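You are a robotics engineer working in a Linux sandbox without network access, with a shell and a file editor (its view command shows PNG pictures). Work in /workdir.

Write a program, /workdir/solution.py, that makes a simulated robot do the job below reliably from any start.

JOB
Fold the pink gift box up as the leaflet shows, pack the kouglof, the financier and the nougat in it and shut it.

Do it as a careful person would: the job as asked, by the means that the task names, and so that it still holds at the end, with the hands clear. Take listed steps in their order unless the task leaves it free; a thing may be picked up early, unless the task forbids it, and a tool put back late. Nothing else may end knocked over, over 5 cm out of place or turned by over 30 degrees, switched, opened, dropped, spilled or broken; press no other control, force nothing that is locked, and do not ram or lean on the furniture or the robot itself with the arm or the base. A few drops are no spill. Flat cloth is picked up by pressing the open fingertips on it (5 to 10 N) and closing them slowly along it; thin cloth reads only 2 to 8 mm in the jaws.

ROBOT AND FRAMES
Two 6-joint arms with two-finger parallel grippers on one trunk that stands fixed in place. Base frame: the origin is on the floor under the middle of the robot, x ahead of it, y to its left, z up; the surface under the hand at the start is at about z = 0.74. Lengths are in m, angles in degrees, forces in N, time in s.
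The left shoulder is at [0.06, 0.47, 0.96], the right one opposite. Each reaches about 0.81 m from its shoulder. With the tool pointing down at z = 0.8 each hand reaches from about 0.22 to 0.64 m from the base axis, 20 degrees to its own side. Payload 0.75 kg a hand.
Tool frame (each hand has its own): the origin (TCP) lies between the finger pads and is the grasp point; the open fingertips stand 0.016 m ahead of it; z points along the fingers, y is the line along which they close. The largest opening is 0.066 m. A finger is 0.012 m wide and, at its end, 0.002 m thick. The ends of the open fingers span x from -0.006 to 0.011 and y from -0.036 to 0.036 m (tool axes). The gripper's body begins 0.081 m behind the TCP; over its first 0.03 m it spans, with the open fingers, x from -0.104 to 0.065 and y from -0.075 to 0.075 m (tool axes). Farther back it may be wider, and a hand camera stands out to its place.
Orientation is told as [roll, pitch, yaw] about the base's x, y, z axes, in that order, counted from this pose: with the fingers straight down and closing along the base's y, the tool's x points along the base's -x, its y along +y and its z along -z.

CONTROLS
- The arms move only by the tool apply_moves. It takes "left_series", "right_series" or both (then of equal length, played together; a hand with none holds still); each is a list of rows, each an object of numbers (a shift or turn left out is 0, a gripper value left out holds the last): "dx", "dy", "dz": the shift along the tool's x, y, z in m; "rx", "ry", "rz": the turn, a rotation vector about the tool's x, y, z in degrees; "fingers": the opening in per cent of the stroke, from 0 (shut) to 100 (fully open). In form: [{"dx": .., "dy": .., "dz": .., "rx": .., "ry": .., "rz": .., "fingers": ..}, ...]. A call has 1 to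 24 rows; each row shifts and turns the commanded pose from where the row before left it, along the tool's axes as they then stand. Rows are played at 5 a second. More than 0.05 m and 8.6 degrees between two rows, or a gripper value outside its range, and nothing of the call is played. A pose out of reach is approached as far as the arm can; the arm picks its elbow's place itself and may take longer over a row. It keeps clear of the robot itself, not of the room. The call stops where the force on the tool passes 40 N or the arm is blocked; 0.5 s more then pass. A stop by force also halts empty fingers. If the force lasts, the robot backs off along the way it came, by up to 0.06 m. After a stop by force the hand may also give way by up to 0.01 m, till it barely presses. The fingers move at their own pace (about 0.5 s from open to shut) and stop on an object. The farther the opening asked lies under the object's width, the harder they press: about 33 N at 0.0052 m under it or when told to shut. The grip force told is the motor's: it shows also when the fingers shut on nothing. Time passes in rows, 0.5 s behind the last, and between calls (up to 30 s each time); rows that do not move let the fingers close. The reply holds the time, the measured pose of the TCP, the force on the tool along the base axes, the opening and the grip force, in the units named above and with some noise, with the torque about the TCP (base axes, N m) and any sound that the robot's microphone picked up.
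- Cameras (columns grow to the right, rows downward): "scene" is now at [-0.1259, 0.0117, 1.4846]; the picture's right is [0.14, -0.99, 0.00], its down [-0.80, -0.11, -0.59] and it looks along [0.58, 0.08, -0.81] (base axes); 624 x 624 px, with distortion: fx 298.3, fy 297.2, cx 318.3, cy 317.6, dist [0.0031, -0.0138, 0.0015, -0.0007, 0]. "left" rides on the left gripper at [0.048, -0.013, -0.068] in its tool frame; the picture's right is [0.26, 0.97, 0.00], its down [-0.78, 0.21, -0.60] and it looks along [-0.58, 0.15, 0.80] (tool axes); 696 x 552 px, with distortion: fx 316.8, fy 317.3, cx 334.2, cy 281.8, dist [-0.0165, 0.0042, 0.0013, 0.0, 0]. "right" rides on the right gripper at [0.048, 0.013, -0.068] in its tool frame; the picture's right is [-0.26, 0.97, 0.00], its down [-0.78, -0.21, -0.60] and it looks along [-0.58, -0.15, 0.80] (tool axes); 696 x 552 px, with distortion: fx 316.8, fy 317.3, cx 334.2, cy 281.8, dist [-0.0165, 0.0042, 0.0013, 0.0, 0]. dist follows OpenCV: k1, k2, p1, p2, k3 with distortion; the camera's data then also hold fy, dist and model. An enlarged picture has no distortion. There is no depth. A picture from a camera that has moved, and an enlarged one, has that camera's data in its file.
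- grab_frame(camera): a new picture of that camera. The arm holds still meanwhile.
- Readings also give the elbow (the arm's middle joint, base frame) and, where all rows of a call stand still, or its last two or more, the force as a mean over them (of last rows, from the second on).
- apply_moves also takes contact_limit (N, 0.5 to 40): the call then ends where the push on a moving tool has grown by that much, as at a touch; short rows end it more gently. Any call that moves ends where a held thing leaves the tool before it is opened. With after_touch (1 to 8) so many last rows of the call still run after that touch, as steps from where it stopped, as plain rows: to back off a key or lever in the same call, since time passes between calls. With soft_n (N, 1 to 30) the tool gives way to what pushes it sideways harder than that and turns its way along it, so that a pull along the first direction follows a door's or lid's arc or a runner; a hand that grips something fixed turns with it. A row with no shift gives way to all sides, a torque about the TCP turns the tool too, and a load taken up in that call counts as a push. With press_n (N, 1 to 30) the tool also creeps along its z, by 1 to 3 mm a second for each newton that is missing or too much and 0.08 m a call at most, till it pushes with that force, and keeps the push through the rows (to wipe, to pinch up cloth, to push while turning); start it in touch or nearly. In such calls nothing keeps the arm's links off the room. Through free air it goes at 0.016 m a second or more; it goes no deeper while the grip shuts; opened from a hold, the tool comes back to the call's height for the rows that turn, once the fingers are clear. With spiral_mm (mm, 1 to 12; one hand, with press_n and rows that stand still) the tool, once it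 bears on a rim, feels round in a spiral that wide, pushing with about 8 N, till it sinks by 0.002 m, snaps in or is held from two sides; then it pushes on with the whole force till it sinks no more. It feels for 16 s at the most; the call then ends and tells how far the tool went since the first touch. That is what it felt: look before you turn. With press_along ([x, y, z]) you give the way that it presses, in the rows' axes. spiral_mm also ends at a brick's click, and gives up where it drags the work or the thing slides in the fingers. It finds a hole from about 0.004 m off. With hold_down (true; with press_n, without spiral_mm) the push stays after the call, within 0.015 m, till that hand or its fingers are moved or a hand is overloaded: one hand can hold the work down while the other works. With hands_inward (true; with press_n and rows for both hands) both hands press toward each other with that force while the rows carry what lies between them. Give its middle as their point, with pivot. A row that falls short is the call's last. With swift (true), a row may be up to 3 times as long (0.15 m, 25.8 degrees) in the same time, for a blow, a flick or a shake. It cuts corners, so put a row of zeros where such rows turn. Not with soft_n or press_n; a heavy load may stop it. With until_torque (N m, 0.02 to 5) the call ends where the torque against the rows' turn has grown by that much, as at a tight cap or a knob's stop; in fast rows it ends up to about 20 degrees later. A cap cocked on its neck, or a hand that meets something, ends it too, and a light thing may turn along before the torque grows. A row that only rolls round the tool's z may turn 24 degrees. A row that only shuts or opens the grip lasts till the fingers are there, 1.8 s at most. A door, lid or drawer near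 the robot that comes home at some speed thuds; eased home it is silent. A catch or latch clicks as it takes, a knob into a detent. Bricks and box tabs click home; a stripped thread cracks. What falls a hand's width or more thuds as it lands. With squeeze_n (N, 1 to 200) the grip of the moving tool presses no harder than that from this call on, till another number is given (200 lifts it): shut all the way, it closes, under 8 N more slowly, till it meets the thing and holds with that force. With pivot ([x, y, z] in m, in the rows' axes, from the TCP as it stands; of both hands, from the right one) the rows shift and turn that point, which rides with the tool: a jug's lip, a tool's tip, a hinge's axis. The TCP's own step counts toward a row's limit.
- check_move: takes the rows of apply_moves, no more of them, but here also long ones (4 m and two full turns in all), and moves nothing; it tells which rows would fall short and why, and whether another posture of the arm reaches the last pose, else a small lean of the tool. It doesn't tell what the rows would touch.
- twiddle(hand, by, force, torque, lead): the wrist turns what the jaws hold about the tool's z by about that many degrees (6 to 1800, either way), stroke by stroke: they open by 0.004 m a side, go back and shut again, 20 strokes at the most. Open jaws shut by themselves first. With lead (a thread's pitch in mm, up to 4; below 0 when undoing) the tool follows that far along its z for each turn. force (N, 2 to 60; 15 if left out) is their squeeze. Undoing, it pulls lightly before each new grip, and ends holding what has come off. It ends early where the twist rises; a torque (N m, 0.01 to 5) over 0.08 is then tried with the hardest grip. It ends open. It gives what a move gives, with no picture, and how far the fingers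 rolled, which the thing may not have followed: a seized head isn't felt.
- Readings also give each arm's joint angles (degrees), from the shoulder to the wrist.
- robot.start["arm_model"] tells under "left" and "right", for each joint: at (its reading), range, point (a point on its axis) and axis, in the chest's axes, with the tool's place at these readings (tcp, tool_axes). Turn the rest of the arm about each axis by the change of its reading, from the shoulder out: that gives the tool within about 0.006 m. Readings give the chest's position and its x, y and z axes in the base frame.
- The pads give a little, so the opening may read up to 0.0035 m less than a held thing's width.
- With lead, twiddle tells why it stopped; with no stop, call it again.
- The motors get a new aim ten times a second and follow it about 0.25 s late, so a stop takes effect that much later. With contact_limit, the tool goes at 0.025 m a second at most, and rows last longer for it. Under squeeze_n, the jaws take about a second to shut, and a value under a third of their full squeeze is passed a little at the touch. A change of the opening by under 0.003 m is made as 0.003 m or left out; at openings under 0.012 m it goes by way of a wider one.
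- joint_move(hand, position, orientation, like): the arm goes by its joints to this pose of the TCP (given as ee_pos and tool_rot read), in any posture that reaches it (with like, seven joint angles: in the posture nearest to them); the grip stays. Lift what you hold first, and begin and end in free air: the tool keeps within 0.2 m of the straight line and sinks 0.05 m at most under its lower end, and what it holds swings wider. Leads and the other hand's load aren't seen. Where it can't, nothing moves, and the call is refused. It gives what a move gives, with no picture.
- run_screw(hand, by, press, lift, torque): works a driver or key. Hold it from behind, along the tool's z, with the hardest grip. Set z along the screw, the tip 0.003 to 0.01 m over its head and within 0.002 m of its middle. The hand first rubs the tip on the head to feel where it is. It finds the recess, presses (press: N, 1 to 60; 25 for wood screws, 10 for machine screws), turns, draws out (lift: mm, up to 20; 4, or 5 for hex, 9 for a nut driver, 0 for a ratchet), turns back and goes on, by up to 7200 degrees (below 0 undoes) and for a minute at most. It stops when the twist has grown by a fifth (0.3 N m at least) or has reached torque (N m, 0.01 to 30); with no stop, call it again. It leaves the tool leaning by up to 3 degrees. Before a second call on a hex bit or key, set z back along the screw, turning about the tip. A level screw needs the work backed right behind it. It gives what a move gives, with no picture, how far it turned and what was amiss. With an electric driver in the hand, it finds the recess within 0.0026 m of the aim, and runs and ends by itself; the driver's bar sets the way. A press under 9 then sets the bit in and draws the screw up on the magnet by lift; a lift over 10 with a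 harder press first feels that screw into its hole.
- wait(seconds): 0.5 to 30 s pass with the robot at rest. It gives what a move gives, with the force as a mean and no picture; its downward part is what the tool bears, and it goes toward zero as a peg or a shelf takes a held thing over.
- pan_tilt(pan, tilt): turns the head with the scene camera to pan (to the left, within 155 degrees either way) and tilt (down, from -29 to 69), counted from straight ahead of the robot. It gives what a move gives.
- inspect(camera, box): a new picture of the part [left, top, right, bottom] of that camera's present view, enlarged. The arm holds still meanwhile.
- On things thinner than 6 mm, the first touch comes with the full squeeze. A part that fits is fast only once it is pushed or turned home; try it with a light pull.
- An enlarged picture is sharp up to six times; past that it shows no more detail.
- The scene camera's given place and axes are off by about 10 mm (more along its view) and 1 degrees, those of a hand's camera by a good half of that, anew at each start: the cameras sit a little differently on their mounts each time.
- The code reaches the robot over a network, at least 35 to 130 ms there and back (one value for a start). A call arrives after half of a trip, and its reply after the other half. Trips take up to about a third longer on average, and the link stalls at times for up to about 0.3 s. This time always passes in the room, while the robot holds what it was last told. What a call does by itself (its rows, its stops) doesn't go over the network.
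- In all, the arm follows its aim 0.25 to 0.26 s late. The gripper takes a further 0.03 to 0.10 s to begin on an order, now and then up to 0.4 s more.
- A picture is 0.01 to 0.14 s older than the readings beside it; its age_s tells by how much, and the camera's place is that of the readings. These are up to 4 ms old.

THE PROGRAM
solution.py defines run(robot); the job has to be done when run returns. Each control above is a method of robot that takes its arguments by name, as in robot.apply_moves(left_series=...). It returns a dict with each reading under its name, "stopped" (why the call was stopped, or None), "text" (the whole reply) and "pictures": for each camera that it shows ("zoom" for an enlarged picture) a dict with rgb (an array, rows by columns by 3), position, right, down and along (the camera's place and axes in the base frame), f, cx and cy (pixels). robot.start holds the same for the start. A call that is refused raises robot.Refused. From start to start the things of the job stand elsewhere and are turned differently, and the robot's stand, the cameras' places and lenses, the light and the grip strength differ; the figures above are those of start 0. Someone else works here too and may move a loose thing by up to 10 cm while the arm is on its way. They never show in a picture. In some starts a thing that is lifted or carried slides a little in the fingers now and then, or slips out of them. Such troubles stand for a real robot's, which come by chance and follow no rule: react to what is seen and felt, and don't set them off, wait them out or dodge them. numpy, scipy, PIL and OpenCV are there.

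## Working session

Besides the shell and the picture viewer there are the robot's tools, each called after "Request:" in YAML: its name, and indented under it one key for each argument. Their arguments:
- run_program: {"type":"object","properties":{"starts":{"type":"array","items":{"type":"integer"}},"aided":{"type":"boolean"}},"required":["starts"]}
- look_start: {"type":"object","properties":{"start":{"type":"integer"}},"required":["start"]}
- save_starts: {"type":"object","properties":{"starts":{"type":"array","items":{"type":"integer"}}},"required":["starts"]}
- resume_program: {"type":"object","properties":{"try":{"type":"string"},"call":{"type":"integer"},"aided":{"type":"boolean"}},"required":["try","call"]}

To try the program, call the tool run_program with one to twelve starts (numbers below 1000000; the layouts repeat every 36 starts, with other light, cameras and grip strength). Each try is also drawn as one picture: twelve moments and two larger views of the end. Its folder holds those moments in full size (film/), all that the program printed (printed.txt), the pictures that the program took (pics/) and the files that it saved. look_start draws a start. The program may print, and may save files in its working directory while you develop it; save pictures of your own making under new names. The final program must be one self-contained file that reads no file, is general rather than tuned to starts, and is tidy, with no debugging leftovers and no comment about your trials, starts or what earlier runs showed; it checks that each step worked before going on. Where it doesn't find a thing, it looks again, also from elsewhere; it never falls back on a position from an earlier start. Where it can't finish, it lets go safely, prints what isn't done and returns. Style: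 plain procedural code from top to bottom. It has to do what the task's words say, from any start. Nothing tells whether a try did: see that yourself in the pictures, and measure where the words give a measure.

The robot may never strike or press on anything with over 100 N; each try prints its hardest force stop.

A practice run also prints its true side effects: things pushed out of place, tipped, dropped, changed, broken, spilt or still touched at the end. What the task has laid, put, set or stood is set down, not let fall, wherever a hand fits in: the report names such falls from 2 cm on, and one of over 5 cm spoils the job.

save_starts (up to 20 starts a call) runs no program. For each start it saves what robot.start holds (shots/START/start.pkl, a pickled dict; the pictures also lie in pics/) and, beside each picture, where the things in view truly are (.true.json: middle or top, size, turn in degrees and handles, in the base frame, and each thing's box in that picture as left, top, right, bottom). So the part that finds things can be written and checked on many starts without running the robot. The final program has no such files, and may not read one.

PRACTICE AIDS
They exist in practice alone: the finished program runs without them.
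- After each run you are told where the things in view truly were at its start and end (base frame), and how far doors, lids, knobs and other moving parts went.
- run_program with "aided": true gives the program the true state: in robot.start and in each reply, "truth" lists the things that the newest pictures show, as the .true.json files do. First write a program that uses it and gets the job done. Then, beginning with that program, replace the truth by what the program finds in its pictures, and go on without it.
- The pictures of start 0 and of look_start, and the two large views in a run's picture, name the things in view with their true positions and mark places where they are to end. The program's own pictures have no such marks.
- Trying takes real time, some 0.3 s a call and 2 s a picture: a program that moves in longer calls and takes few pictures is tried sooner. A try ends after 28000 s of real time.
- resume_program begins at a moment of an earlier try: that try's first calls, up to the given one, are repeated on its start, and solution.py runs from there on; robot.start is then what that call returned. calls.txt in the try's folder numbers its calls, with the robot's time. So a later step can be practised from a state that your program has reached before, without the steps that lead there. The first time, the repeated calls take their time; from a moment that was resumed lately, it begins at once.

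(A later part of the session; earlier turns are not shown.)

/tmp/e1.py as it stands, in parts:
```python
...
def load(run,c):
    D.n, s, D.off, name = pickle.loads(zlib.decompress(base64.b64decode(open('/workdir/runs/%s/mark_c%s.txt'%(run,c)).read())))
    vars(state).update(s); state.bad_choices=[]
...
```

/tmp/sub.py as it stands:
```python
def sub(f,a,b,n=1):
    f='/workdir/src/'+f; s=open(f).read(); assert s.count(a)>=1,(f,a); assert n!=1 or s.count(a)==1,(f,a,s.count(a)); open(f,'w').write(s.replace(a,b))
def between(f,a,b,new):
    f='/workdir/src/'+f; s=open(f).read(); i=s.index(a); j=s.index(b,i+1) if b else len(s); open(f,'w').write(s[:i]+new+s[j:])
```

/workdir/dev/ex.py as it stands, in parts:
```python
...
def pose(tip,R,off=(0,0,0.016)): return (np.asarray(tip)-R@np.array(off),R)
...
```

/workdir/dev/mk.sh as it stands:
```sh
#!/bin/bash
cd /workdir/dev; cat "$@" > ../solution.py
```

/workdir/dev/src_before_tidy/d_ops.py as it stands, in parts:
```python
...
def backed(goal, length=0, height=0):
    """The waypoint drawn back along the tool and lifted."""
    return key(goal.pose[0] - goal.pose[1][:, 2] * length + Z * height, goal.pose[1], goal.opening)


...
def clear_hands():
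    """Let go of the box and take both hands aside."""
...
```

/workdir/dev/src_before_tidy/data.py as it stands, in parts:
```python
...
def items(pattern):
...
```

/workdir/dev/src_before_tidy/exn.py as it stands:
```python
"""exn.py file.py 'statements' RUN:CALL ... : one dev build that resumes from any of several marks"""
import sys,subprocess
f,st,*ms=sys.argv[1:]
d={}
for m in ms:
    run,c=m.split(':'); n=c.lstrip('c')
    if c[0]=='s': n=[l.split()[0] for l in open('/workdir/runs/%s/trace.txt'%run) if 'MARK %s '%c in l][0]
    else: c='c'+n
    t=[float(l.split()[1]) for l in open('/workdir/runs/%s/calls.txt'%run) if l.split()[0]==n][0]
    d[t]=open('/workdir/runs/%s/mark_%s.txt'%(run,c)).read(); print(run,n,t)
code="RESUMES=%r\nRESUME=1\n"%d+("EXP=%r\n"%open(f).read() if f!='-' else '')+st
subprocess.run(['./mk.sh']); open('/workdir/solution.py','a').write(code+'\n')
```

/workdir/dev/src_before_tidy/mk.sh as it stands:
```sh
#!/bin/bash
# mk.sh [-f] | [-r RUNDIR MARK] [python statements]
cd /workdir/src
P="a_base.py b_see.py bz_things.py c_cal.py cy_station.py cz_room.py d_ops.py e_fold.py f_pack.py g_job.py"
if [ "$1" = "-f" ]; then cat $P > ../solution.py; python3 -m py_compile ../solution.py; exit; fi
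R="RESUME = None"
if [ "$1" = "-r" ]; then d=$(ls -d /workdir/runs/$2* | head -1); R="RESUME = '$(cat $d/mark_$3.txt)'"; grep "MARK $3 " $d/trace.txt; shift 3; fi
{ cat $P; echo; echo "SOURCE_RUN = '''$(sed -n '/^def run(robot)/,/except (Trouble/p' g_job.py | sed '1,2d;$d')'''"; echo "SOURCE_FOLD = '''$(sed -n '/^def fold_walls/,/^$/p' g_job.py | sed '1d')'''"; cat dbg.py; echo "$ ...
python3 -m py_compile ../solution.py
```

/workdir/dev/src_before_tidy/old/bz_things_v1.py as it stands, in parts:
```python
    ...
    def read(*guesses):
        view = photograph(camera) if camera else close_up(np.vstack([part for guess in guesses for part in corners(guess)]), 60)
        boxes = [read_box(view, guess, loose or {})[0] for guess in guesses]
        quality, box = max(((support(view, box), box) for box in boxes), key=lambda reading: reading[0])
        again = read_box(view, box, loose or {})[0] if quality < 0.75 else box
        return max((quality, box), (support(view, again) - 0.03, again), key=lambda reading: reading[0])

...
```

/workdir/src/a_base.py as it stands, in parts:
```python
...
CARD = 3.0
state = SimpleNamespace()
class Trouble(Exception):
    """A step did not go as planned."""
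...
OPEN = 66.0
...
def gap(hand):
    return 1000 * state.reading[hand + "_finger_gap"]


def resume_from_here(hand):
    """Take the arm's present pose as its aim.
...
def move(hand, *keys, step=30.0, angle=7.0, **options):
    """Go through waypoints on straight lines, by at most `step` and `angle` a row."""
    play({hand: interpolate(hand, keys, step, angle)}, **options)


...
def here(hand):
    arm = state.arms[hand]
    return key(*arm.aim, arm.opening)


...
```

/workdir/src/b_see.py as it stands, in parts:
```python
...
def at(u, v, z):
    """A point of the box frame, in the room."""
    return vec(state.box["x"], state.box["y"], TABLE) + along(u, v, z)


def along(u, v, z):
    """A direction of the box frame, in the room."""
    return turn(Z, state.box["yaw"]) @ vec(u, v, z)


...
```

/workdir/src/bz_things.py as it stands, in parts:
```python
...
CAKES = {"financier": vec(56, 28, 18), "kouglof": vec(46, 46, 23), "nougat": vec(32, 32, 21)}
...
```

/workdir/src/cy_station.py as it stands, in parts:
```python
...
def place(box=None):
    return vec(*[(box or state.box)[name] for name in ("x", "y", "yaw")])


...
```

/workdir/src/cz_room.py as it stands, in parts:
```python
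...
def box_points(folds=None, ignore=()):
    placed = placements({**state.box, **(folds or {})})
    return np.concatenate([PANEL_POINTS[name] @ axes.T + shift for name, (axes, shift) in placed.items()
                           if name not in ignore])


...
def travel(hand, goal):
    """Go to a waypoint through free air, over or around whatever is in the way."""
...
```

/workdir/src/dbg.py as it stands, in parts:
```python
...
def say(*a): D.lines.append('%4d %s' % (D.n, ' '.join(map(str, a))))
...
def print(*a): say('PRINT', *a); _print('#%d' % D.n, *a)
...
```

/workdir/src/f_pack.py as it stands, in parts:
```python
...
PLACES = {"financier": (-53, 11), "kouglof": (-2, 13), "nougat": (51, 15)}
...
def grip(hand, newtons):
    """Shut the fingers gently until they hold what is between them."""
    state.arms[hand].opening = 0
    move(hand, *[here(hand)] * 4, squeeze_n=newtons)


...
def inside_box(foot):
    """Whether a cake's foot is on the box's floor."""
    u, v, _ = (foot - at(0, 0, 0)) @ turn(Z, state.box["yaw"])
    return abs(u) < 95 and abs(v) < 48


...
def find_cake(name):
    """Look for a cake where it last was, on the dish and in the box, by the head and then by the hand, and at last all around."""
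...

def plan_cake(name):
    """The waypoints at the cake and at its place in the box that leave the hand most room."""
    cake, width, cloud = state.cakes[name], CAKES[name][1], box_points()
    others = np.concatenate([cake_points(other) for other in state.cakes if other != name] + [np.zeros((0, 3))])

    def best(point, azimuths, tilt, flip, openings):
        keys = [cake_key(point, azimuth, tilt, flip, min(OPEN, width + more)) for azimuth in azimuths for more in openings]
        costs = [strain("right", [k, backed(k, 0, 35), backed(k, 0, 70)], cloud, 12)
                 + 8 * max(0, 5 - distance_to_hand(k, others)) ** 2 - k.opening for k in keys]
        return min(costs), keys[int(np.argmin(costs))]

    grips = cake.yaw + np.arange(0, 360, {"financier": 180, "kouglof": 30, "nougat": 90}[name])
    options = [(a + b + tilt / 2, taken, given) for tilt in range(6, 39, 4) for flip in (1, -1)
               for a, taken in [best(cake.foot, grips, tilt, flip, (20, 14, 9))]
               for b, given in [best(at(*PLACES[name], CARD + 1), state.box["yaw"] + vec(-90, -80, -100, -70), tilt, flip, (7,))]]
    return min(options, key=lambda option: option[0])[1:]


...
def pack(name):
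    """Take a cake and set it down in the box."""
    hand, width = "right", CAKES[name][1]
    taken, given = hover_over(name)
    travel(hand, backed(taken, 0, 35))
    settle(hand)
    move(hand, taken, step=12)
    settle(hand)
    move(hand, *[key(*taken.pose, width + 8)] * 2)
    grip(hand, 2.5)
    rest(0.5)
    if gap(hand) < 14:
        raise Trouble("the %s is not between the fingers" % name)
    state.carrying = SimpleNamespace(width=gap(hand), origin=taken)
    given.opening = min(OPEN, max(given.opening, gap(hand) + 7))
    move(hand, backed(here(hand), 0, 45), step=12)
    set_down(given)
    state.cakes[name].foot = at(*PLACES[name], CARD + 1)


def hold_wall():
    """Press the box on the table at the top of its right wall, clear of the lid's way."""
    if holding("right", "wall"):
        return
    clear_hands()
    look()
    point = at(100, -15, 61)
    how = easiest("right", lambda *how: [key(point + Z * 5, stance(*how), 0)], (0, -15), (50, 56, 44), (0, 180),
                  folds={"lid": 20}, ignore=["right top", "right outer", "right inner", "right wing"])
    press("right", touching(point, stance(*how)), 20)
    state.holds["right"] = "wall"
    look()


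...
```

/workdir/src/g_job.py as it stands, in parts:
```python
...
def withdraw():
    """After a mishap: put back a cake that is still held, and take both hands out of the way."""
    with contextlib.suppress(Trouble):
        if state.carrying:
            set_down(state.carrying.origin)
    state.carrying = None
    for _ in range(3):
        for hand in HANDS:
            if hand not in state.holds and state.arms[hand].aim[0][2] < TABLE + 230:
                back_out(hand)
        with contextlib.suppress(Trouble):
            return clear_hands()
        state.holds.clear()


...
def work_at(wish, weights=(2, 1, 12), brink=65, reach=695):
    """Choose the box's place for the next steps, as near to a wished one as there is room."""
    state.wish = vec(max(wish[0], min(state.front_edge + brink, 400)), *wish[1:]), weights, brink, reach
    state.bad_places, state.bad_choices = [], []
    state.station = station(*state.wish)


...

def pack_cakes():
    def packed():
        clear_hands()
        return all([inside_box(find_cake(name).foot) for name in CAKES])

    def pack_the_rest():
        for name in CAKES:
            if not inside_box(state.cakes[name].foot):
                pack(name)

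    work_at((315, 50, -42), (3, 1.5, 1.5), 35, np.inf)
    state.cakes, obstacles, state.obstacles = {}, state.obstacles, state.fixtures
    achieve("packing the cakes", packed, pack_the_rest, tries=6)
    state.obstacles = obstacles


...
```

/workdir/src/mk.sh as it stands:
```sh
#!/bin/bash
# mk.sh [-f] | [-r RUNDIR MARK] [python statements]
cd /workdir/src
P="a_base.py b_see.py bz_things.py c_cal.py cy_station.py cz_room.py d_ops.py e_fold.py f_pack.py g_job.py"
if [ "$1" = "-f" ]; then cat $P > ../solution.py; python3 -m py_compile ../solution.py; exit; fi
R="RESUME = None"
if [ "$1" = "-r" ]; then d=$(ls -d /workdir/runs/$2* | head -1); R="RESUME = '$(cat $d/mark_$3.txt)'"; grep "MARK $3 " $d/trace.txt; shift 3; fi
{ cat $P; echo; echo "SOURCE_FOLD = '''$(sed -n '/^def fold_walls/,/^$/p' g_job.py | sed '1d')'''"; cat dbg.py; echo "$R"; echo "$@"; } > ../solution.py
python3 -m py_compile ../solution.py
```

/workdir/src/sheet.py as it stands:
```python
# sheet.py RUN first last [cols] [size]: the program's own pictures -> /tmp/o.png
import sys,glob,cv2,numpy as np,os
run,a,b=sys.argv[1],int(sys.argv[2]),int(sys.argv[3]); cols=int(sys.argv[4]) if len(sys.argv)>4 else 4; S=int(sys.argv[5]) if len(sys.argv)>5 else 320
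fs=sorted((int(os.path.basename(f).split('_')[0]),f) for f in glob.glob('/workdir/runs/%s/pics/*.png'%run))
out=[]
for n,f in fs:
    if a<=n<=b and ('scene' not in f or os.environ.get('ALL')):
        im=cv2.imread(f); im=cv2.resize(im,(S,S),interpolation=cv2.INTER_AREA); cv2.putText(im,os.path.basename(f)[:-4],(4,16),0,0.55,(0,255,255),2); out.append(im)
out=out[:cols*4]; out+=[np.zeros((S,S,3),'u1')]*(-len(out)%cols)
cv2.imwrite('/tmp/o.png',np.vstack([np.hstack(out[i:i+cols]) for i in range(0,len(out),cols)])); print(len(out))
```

View /tmp/o.png

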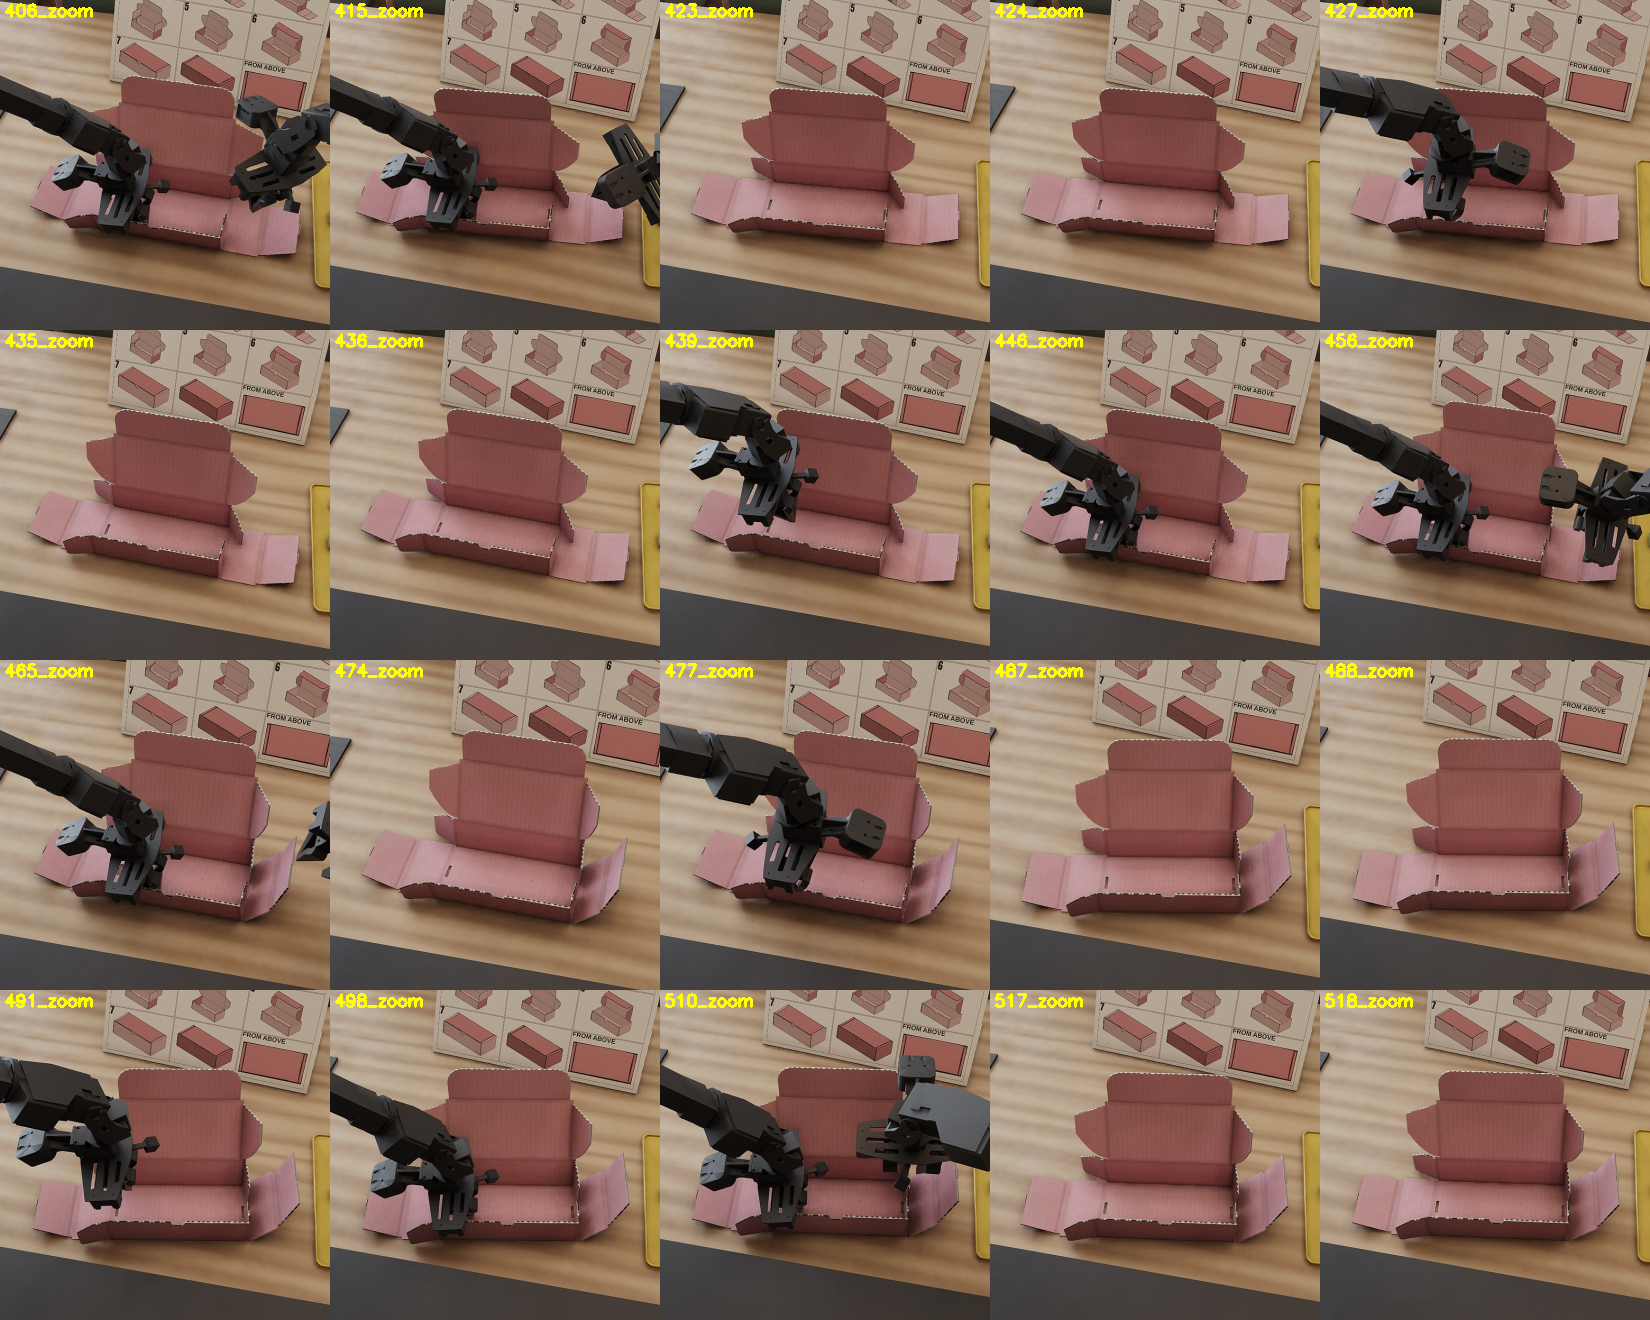

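```bash
cd /workdir/src; ls ../runs/114_start27/pics | grep png | sort -n | tail -62 | tr '\n' ' '; n=$(ls ../runs/114_start27/pics | grep "right.png" | sort -n | awk -F_ '$1>200{print $1; exit}'); python3 sheet.py 114_start27 $((n-6)) 2000 5 330
```

```text
702_zoom.png 712_zoom.png 726_zoom.png 736_zoom.png 742_zoom.png 750_zoom.png 760_zoom.png 767_zoom.png 770_zoom.png 777_zoom.png 786_zoom.png 794_zoom.png 795_zoom.png 796_zoom.png 797_zoom.png 800_zoom.png 807_zoom.png 811_right.png 828_right.png 845_zoom.png 846_zoom.png 847_zoom.png 848_zoom.png 849_zoom.png 850_zoom.png 854_right.png 867_zoom.png 868_zoom.png 869_zoom.png 870_zoom.png 873_right.png 898_zoom.png 899_zoom.png 900_zoom.png 901_zoom.png 902_zoom.png 905_right.png 910_right.png 913_zoom.png 914_zoom.png 915_zoom.png 916_zoom.png 917_zoom.png 918_zoom.png 919_zoom.png 920_zoom.png 921_zoom.png 922_zoom.png 923_zoom.png 924_zoom.png 925_zoom.png 926_zoom.png 929_right.png 934_right.png 938_zoom.png 939_zoom.png 940_zoom.png 941_zoom.png 942_zoom.png 943_zoom.png 944_zoom.png 945_zoom.png 20
```

View /tmp/o.png

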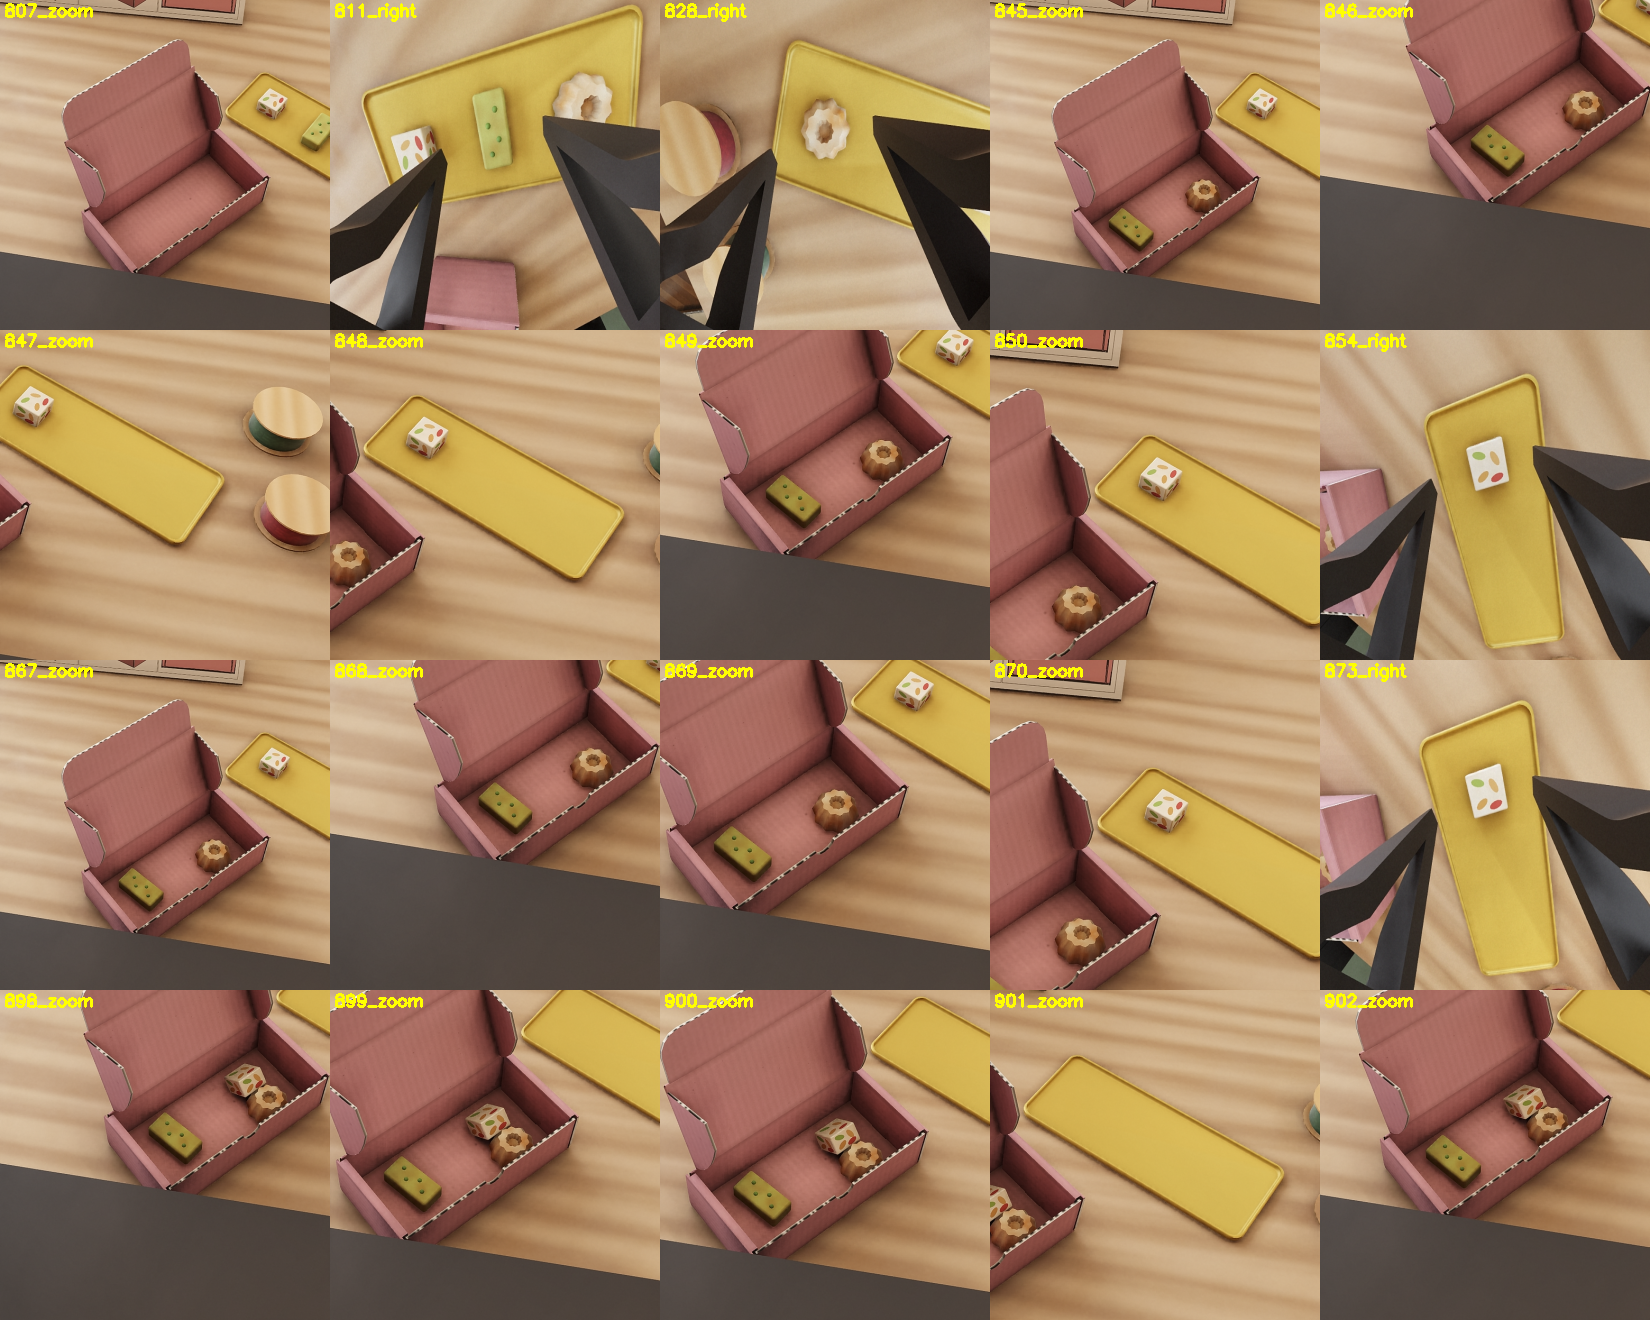

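```bash
cd /workdir/runs; grep -l "slipped" */printed.txt | tr '\n' ' '; echo; for f in $(grep -l "slipped" */trace.txt); do echo "== $f"; grep -A7 "slipped" $f | grep -E "slipped|cake |heard" | cut -c1-150 | head -8; done 2>/dev/null | tail -70
```

```text
098_start10/printed.txt 105_start17/printed.txt 111_start42/printed.txt 114_start20/printed.txt 114_start27/printed.txt 
== 098_start10/trace.txt
 679 PRINT While packing the cakes: the cake has slipped out of the fingers.
 685     cake financier q 0.97 [277.  97.] 57 ([0.28, 0.098, 0.752], -121.0, 0)
 686     cake kouglof q 0.79 [ 490. -288.] 0 ([0.491, -0.293, 0.755], 64.0, 0)
 687     cake nougat q 0.97 [ 347. -222.] 63 ([0.348, -0.224, 0.754], 64.0, 0)
== 105_start17/trace.txt
 738 PRINT While packing the cakes: the cake has slipped out of the fingers.
 744     cake financier q 1.09 [282.  94.] 57 ([0.284, 0.089, 0.752], -124.0, 0)
 745     cake kouglof q 0.89 [ 421. -170.] 0 ([0.419, -0.179, 0.755], 115.0, 0)
 746     cake nougat q 1.08 [ 281. -241.] 27 ([0.277, -0.248, 0.754], 116.0, 0)
== 111_start42/trace.txt
 787 PRINT While packing the cakes: the cake has slipped out of the fingers.
 793     cake financier q 1.07 [293.  96.] 54 ([0.291, 0.095, 0.752], -126.0, 0)
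 794     cake kouglof q 0.83 [328.  55.] 0 ([0.326, 0.056, 0.754], -35.0, 0)
 795     cake nougat q 0.92 [ 323. -208.] 51 ([0.315, -0.209, 0.758], 143.0, 9)
```

```bash
cd /workdir/src; cat > /tmp/e3.py <<'E'
import pickle,glob,sys,re
for d in sorted(glob.glob('/workdir/runs/111_start*')+glob.glob('/workdir/runs/115_start*'))+['/workdir/runs/105_start17','/workdir/runs/098_start10']:
    L=[]
    for f in sorted(glob.glob(d+'/log*.pkl')): L+=pickle.load(open(f,'rb'))[0]
    out=[]
    for n,stack,h,arms,r in L:
        if 'pack' in stack and arms['right'][6]==0: out.append('%.0f:%.1f/%.1f'%(r['right_ee_pos'][2]*1000-740,r['right_finger_gap']*1000,r['right_finger_force']))
        elif out and out[-1]!='|': out.append('|')
    s=' '.join(out); 
    print(d.split('/')[-1],' | '.join(' '.join([p.split()[i] for i in (0,1,2,-1)] if len(p.split())>3 else p.split()) for p in s.split('|')))
E
python3 /tmp/e3.py
```

```text
111_start36 21:27.0/4.1 64:27.0/4.0 104:27.0/3.9 27:27.0/3.9 | 28:43.5/3.8 70:43.5/3.7 104:43.5/3.5 30:43.5/3.7 | 21:30.8/4.3 67:30.8/3.7 103:30.8/3.7 26:30.8/3.8 | 
111_start37 24:27.0/4.1 68:27.0/4.2 100:27.0/3.7 25:27.0/4.6 | 23:42.6/4.2 68:42.6/4.5 101:42.6/4.7 24:42.6/4.4 | 26:30.8/4.3 70:30.8/4.1 101:30.8/4.2 23:30.8/3.6 | 
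111_start38 28:27.3/3.2 70:27.3/3.5 103:27.3/3.8 25:27.3/3.3 | 29:44.0/2.6 71:44.0/2.5 102:44.0/2.9 29:44.0/3.0 | 21:31.1/3.2 64:31.1/2.3 175:31.1/3.2 26:31.1/2.9 | 
111_start39 22:26.9/4.0 63:26.9/4.0 99:26.9/4.0 25:26.9/4.3 | 25:42.8/4.0 67:42.8/3.8 100:42.6/3.9 23:42.6/3.6 | 20:30.8/3.7 63:30.8/3.0 99:30.8/3.6 22:30.6/3.7 | 
111_start40 24:27.1/3.4 68:27.1/3.4 97:27.1/3.6 20:27.1/3.2 | 24:44.7/2.4 68:44.7/2.3 98:44.7/2.0 18:44.7/1.8 | 25:30.8/3.7 68:30.8/3.8 134:30.8/3.8 18:30.8/3.7 | 
111_start41 22:27.1/3.5 64:27.1/3.1 98:27.1/2.8 29:27.1/3.0 | 24:44.6/1.4 66:44.6/1.6 101:44.6/1.5 29:44.6/1.9 | 26:31.0/3.3 67:31.0/3.1 100:31.0/3.0 29:31.0/3.1 | 
111_start42 22:27.0/3.1 67:27.0/3.6 97:27.0/2.6 21:27.0/3.1 | 31:43.5/2.8 74:43.8/3.0 97:43.2/1.8 22:43.5/2.8 | 32:31.2/2.0 77:31.2/2.5 | 31:31.8/3.3 75:31.8/2.9 96:31.2/2.4 22:31.5/2.3 | 
111_start44 22:26.9/3.6 65:26.9/3.7 96:26.9/3.4 20:26.9/3.8 | 23:43.1/4.2 67:43.1/4.0 94:43.1/4.2 22:43.1/4.9 | 24:31.1/3.1 69:31.1/3.2 95:31.1/3.0 20:31.1/3.0 | 
111_start45 20:27.0/3.2 67:27.0/4.0 136:27.0/3.4 25:27.0/3.7 | 15:44.8/1.8 61:44.8/1.9 99:44.8/1.6 27:44.8/2.3 | 25:31.1/3.7 68:31.1/4.1 102:31.1/3.9 28:31.1/3.8 | 
111_start53 30:27.6/2.0 75:27.3/1.6 105:27.3/2.5 34:27.3/2.3 | 26:44.8/2.3 68:44.8/2.1 102:44.8/2.1 26:44.8/2.5 | 26:31.1/2.7 69:31.1/3.3 101:31.1/2.8 26:31.1/3.0 | 
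115_start20 31:27.0/3.2 74:27.0/3.5 107:27.0/3.0 30:27.0/3.2 | 27:42.4/3.4 70:42.4/3.5 105:42.4/3.1 30:42.1/3.5 | 27:30.8/3.7 72:30.8/3.2 106:30.8/3.7 27:30.8/3.8 | 
115_start22 24:26.9/3.7 69:26.9/3.0 105:26.9/3.4 27:26.9/3.2 | 22:44.8/2.6 68:44.8/2.2 100:44.8/2.4 29:44.8/1.9 | 26:30.8/3.7 69:31.1/3.3 102:31.1/3.8 29:31.1/3.8 | 
115_start24 27:27.0/3.3 70:27.0/4.2 107:27.0/3.8 28:27.0/3.6 | 32:42.1/3.5 76:42.1/3.3 144:42.1/3.6 28:42.1/3.4 | 28:31.0/3.1 73:31.0/2.7 103:31.0/3.1 31:31.0/3.5 | 
115_start27 
115_start29 25:27.4/1.5 71:27.4/1.5 104:27.4/1.9 25:27.4/1.5 | 26:44.5/2.4 68:44.5/2.7 102:44.5/2.7 25:44.5/2.8 | 25:30.8/3.8 68:30.8/3.4 168:30.8/3.4 27:30.8/4.0 | 
105_start17 26:27.0/3.9 74:27.0/2.7 101:27.0/3.4 25:27.0/3.5 | 22:44.7/2.5 | 24:44.6/2.1 70:44.6/2.2 99:44.6/1.8 26:44.6/1.9 | 23:30.9/4.2 70:30.9/4.2 98:30.9/4.1 25:30.9/4.3 | 
098_start10 22:27.2/2.4 65:27.2/3.0 95:27.2/2.0 23:27.2/2.7 | 22:44.8/1.9 | 23:44.8/1.9 66:44.8/1.9 97:44.8/2.3 20:44.8/1.6 | 24:31.2/3.2 68:31.2/3.3 97:31.2/2.9 21:31.1/2.5 | 
```

```bash
cd /workdir/src; python3 - <<'E'
exec(open('/tmp/sub.py').read())
sub('a_base.py','''        state.carrying = None
        resume_from_here("right")
        raise Trouble("the cake has slipped out of the fingers")''','''        state.carrying, state.fallen = None, state.carrying.name
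        resume_from_here("right")
        raise Trouble("the %s has slipped out of the fingers" % state.fallen)''')
sub('f_pack.py','''def plan_cake(name):
    """The waypoints at the cake and at its place in the box that leave the hand most room."""
    cake, width, cloud = state.cakes[name], CAKES[name][1], box_points()
''','''def free_place(name):
    """A cake's own place in the box, or another if that one is taken."""
    feet = [cake.foot for other, cake in state.cakes.items() if other != name]
    return max((at(*PLACES[owner], CARD + 1) for owner in (name, *PLACES)),
               key=lambda spot: min(42, *(np.linalg.norm(spot - foot) for foot in feet)))


def plan_cake(name):
    """The waypoints at the cake and at its place in the box that leave the hand most room."""
    cake, width, cloud, spot = state.cakes[name], CAKES[name][1], box_points(), free_place(name)
''')
sub('f_pack.py','best(at(*PLACES[name], CARD + 1), state.box["yaw"]','best(spot, state.box["yaw"]')
between('f_pack.py','''    grip(hand, 2.5)
''','def hold_wall','''    for newtons in (2.5, 3.5, 4.5):
        grip(hand, newtons)
        rest(0.5)
        if state.reading["right_finger_force"] > 3.2:
            break
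    if gap(hand) < 14:
        raise Trouble("the %s is not between the fingers" % name)
    state.carrying = SimpleNamespace(name=name, width=gap(hand), origin=taken)
    given.opening = min(OPEN, max(given.opening, gap(hand) + 7))
    move(hand, backed(here(hand), 0, 45), step=12)
    set_down(given)
    state.cakes[name].foot = free_place(name)


''')
between('g_job.py','def pack_cakes():','    work_at((315, 50','''def pack_cakes():
    """Pack the cakes; one that has fallen into the box is taken up again and set in its place."""
    def packed():
        clear_hands()
        return all([inside_box(find_cake(name).foot) for name in CAKES]) and not state.fallen

    def pack_the_rest():
        fallen, state.fallen = state.fallen, None
        for name in CAKES:
            if name == fallen or not inside_box(state.cakes[name].foot):
                pack(name)

''')
sub('g_job.py','state.cakes, obstacles, state.obstacles = {}, state.obstacles, state.fixtures','state.cakes, state.fallen = {}, None\n    obstacles, state.obstacles = state.obstacles, state.fixtures')
E
cat > /tmp/x.py <<'E'
_sd=set_down
done=[]
def set_down(goal):
    if state.carrying.name=='kouglof' and not done:
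        done.append(1)
        g=key(goal.pose[0]+along(50,-18,0),goal.pose[1],0)
        travel('right',backed(g,0,76)); move('right',backed(g,0,62)); move('right',*[key(*here('right').pose,60)]*3); move('right',*[key(*here('right').pose,0)]*4)
    _sd(goal)
_rest0=rest
def rest(s): _rest0(s); say('force',state.reading['right_finger_force'])
pack_cakes()
E
grep -n "MARK s14" ../runs/115_start29/trace.txt ../runs/115_start22/trace.txt; python3 exn.py /tmp/x.py "QUIET=3500; D.trace=set()" 115_start22:s14
```

```text
../runs/115_start29/trace.txt:188: 854 MARK s14 call 854 clock 1513.8 real 1858
../runs/115_start22/trace.txt:129: 606 MARK s14 call 606 clock 1053.2 real 1263
115_start22 606 1053.2
```

Request:
resume_program:
  try: "115_start22"
  call: 606
  aided: true

```text
start 22: the program ran to its end; ended at 1253 s after 132 calls; force stops 0; side effects: none; picture: runs/126_start22/film.png
truly, at the start (base frame, m): pink gift box middle [0.271, 0.178, 0.741], turned -92.0 degrees; kouglof middle [0.317, -0.154, 0.755], turned -63.0 degrees; pink gift box inside top [0.275, 0.178, 0.743], turned -92.0 degrees; financier middle [0.389, -0.118, 0.753], turned -63.0 degrees; nougat middle [0.46, -0.081, 0.754], turned -63.0 degrees; gold cake dish middle [0.389, -0.118, 0.744], turned -63.0 degrees; pink gift box right inner wall middle [0.264, -0.023, 0.741], turned to 0.0 degrees (shut 90.0, open 0.0); pink gift box right wall top middle [0.265, 0.008, 0.741], turned to -0.0 degrees (shut 90.0, open 0.0); pink gift box right back ear middle [0.345, 0.048, 0.741], turned to 0.0 degrees (shut 90.0, open 0.0); pink gift box right outer wall middle [0.266, 0.041, 0.741], turned to -0.0 degrees (shut 90.0, open 0.0); pink gift box right lid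 wing middle [0.426, 0.054, 0.741], turned to 0.0 degrees (shut 90.0, open 0.0); pink gift box right front ear middle [0.187, 0.053, 0.741], turned to -0.0 degrees (shut 90.0, open 0.0); twine spool middle [0.315, -0.34, 0.757], turned -180.0 degrees; pink gift box front wall middle [0.191, 0.181, 0.741], turned to 0.0 degrees (shut 90.0, open 0.0); twine spool middle [0.435, -0.34, 0.757], turned -180.0 degrees; pink gift box back wall middle [0.351, 0.175, 0.741], turned to -0.0 degrees (shut 90.0, open 0.0)
truly, at the end (base frame, m): pink gift box middle [0.316, 0.06, 0.741], turned -57.0 degrees; kouglof middle [0.324, 0.068, 0.754], turned 154.0 degrees; pink gift box inside top [0.319, 0.063, 0.743], turned -57.0 degrees; financier middle [0.293, 0.111, 0.752], turned 52.0 degrees; nougat middle [0.354, 0.024, 0.753], turned -56.0 degrees; twine spool middle [0.315, -0.34, 0.757], turned -180.0 degrees; twine spool middle [0.435, -0.34, 0.757], turned -180.0 degrees; pink gift box left lid wing middle [0.308, 0.168, 0.854], turned to 98.6 degrees (shut 90.0, open 0.0); slate platter middle [0.385, 0.62, 0.743], turned -90.0 degrees; pink gift box left wall top middle [0.258, 0.148, 0.8], turned to 88.6 degrees (shut 90.0, open 0.0); pink gift box tuck flap middle [0.394, 0.112, 0.917], turned to 17.3 degrees (shut 90.0, open 0.0); pink gift box left back ear middle [0.282, 0.164, 0.769], turned to 89.4 degrees (shut 90.0, open 0.0); pink gift box left outer wall middle [0.256, 0.151, 0.771], turned to 89.5 degrees (shut 90.0, open 0.0); pink gift box left inner wall middle [0.26, 0.145, 0.771], turned to 90.6 degrees (shut 90.0, open 0.0); pink gift box lid middle [0.375, 0.1, 0.845], turned to -22.9 degrees (shut 90.0, open 0.0); pink gift box left front ear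 middle [0.234, 0.132, 0.769], turned to 89.4 degrees (shut 90.0, open 0.0)
truly, parts that move: pink gift box right inner wall turns from 90 (shut) to 0 (open) degrees: 0 at the start, 0 to 109.8 on the way, 92.4 at the end; pink gift box right wall top turns from 90 (shut) to 0 (open) degrees: -0 at the start, -0.6 to 93.6 on the way, 86.9 at the end; pink gift box right back ear turns from 90 (shut) to 0 (open) degrees: 0 at the start, -48.2 to 139.6 on the way, 89.4 at the end; pink gift box right outer wall turns from 90 (shut) to 0 (open) degrees: -0 at the start, -0.1 to 90.7 on the way, 89.5 at the end; pink gift box right lid wing turns from 90 (shut) to 0 (open) degrees: 0 at the start, -3 to 165.4 on the way, 98.3 at the end; pink gift box right front ear turns from 90 (shut) to 0 (open) degrees: -0 at the start, -17.9 to 152.1 on the way, 89.4 at the end; pink gift box front wall turns from 90 (shut) to 0 (open) degrees: 0 at the start, 0 to 144.3 on the way, 89.9 at the end; pink gift box back wall turns from 90 (shut) to 0 (open) degrees: -0 at the start, -0 to 151.9 on the way, 89.8 at the end
#670 While packing the cakes: the kouglof has slipped out of the fingers.
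    cake financier q 0.89 [ 381. -117.] 117 ([0.389, -0.118, 0.753], -63.0, 0)
    cake kouglof q 0.76 [ 311. -151.] 0 ([0.317, -0.154, 0.755], -63.0, 0)
    cake nougat q 0.96 [452. -81.] 24 ([0.46, -0.081, 0.754], -63.0, 0)
carry [315.  60. -57.]
    look (330 110 -95) front 90 back 90 lid -23 flap 17 lfe 89 lbe 89 lw 99 lo 90 lt 89 li 91 rfe 90 rbe 90 rw 100 ro 90 rt 87 ri 92 | q 0.93 
    grip l[40 -53 30 e -0 -2 -2 F -1 0 4 g2]
pack financier
    grip r[192 -39 10 e 1 2 0 F 1 -1 3 g27]
    peak (317 61 -56)  r[192 -39 10 e 1 2 0 F 0 -2 2 g27]
force 3.5
pack kouglof
    grip r[176 -124 9 e -0 -2 -1 F -0 -0 2 g45]
    peak (317 61 -56)  r[176 -124 9 e -0 -2 -1 F 0 0 2 g45]
force 2.5
    grip r[176 -124 9 e -0 -2 -1 F 0 0 3 g45]
    peak (317 61 -56)  r[176 -124 9 e -0 -2 -1 F 1 1 2 g45]
force 2.4
    grip r[176 -124 9 e -1 -3 -1 F 1 2 2 g44]
    peak (317 61 -56)  r[176 -124 9 e -1 -3 -1 F -0 3 4 g44]
force 3.9
PRINT While packing the cakes: the kouglof has slipped out of the fingers.
withdraw
    cake financier q 1.05 [288. 109.] 54 ([0.295, 0.11, 0.752], 53.0, 0)
    cake kouglof q 0.61 [329.  15.] 0 ([0.337, 0.016, 0.754], 150.0, 0)
    cake nougat q 1.07 [452. -81.] 24 ([0.46, -0.081, 0.754], -63.0, 0)
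pack kouglof
    grip r[50 -7 8 e 0 -2 -2 F 0 -0 3 g44]
    peak (317 60 -56)  r[50 -7 8 e 0 -2 -2 F -1 -0 3 g44]
force 5.0
pack nougat
    grip r[199 43 9 e 1 0 -2 F -0 -2 2 g31]
    peak (316 60 -57)  r[199 43 9 e 1 0 -2 F -0 -1 2 g31]
force 4.1
    cake financier q 1.06 [287. 111.] 54 ([0.293, 0.111, 0.752], 52.0, 0)
    cake kouglof q 0.85 [316.  67.] 0 ([0.324, 0.068, 0.754], 154.0, 0)
    cake nougat q 1.08 [347.  23.] 33 ([0.354, 0.024, 0.753], -56.0, 0)
```

```bash
cd /workdir/src; cat dry20.sh; ./mk.sh "D.trace=set(); LAST=99"; cp -r /workdir/src /workdir/dev/src_127
```

```text
#!/bin/bash
cd /workdir/src; export OMP_NUM_THREADS=1 OPENBLAS_NUM_THREADS=1
(python3 dry.py "range(0,20,2)" > /tmp/d0.txt &  python3 dry.py "range(1,20,2)" > /tmp/d1.txt; wait); sort -n /tmp/d0.txt /tmp/d1.txt | sed 's/ c\[[^;]*;//g' | cut -c1-${1:-300}
```

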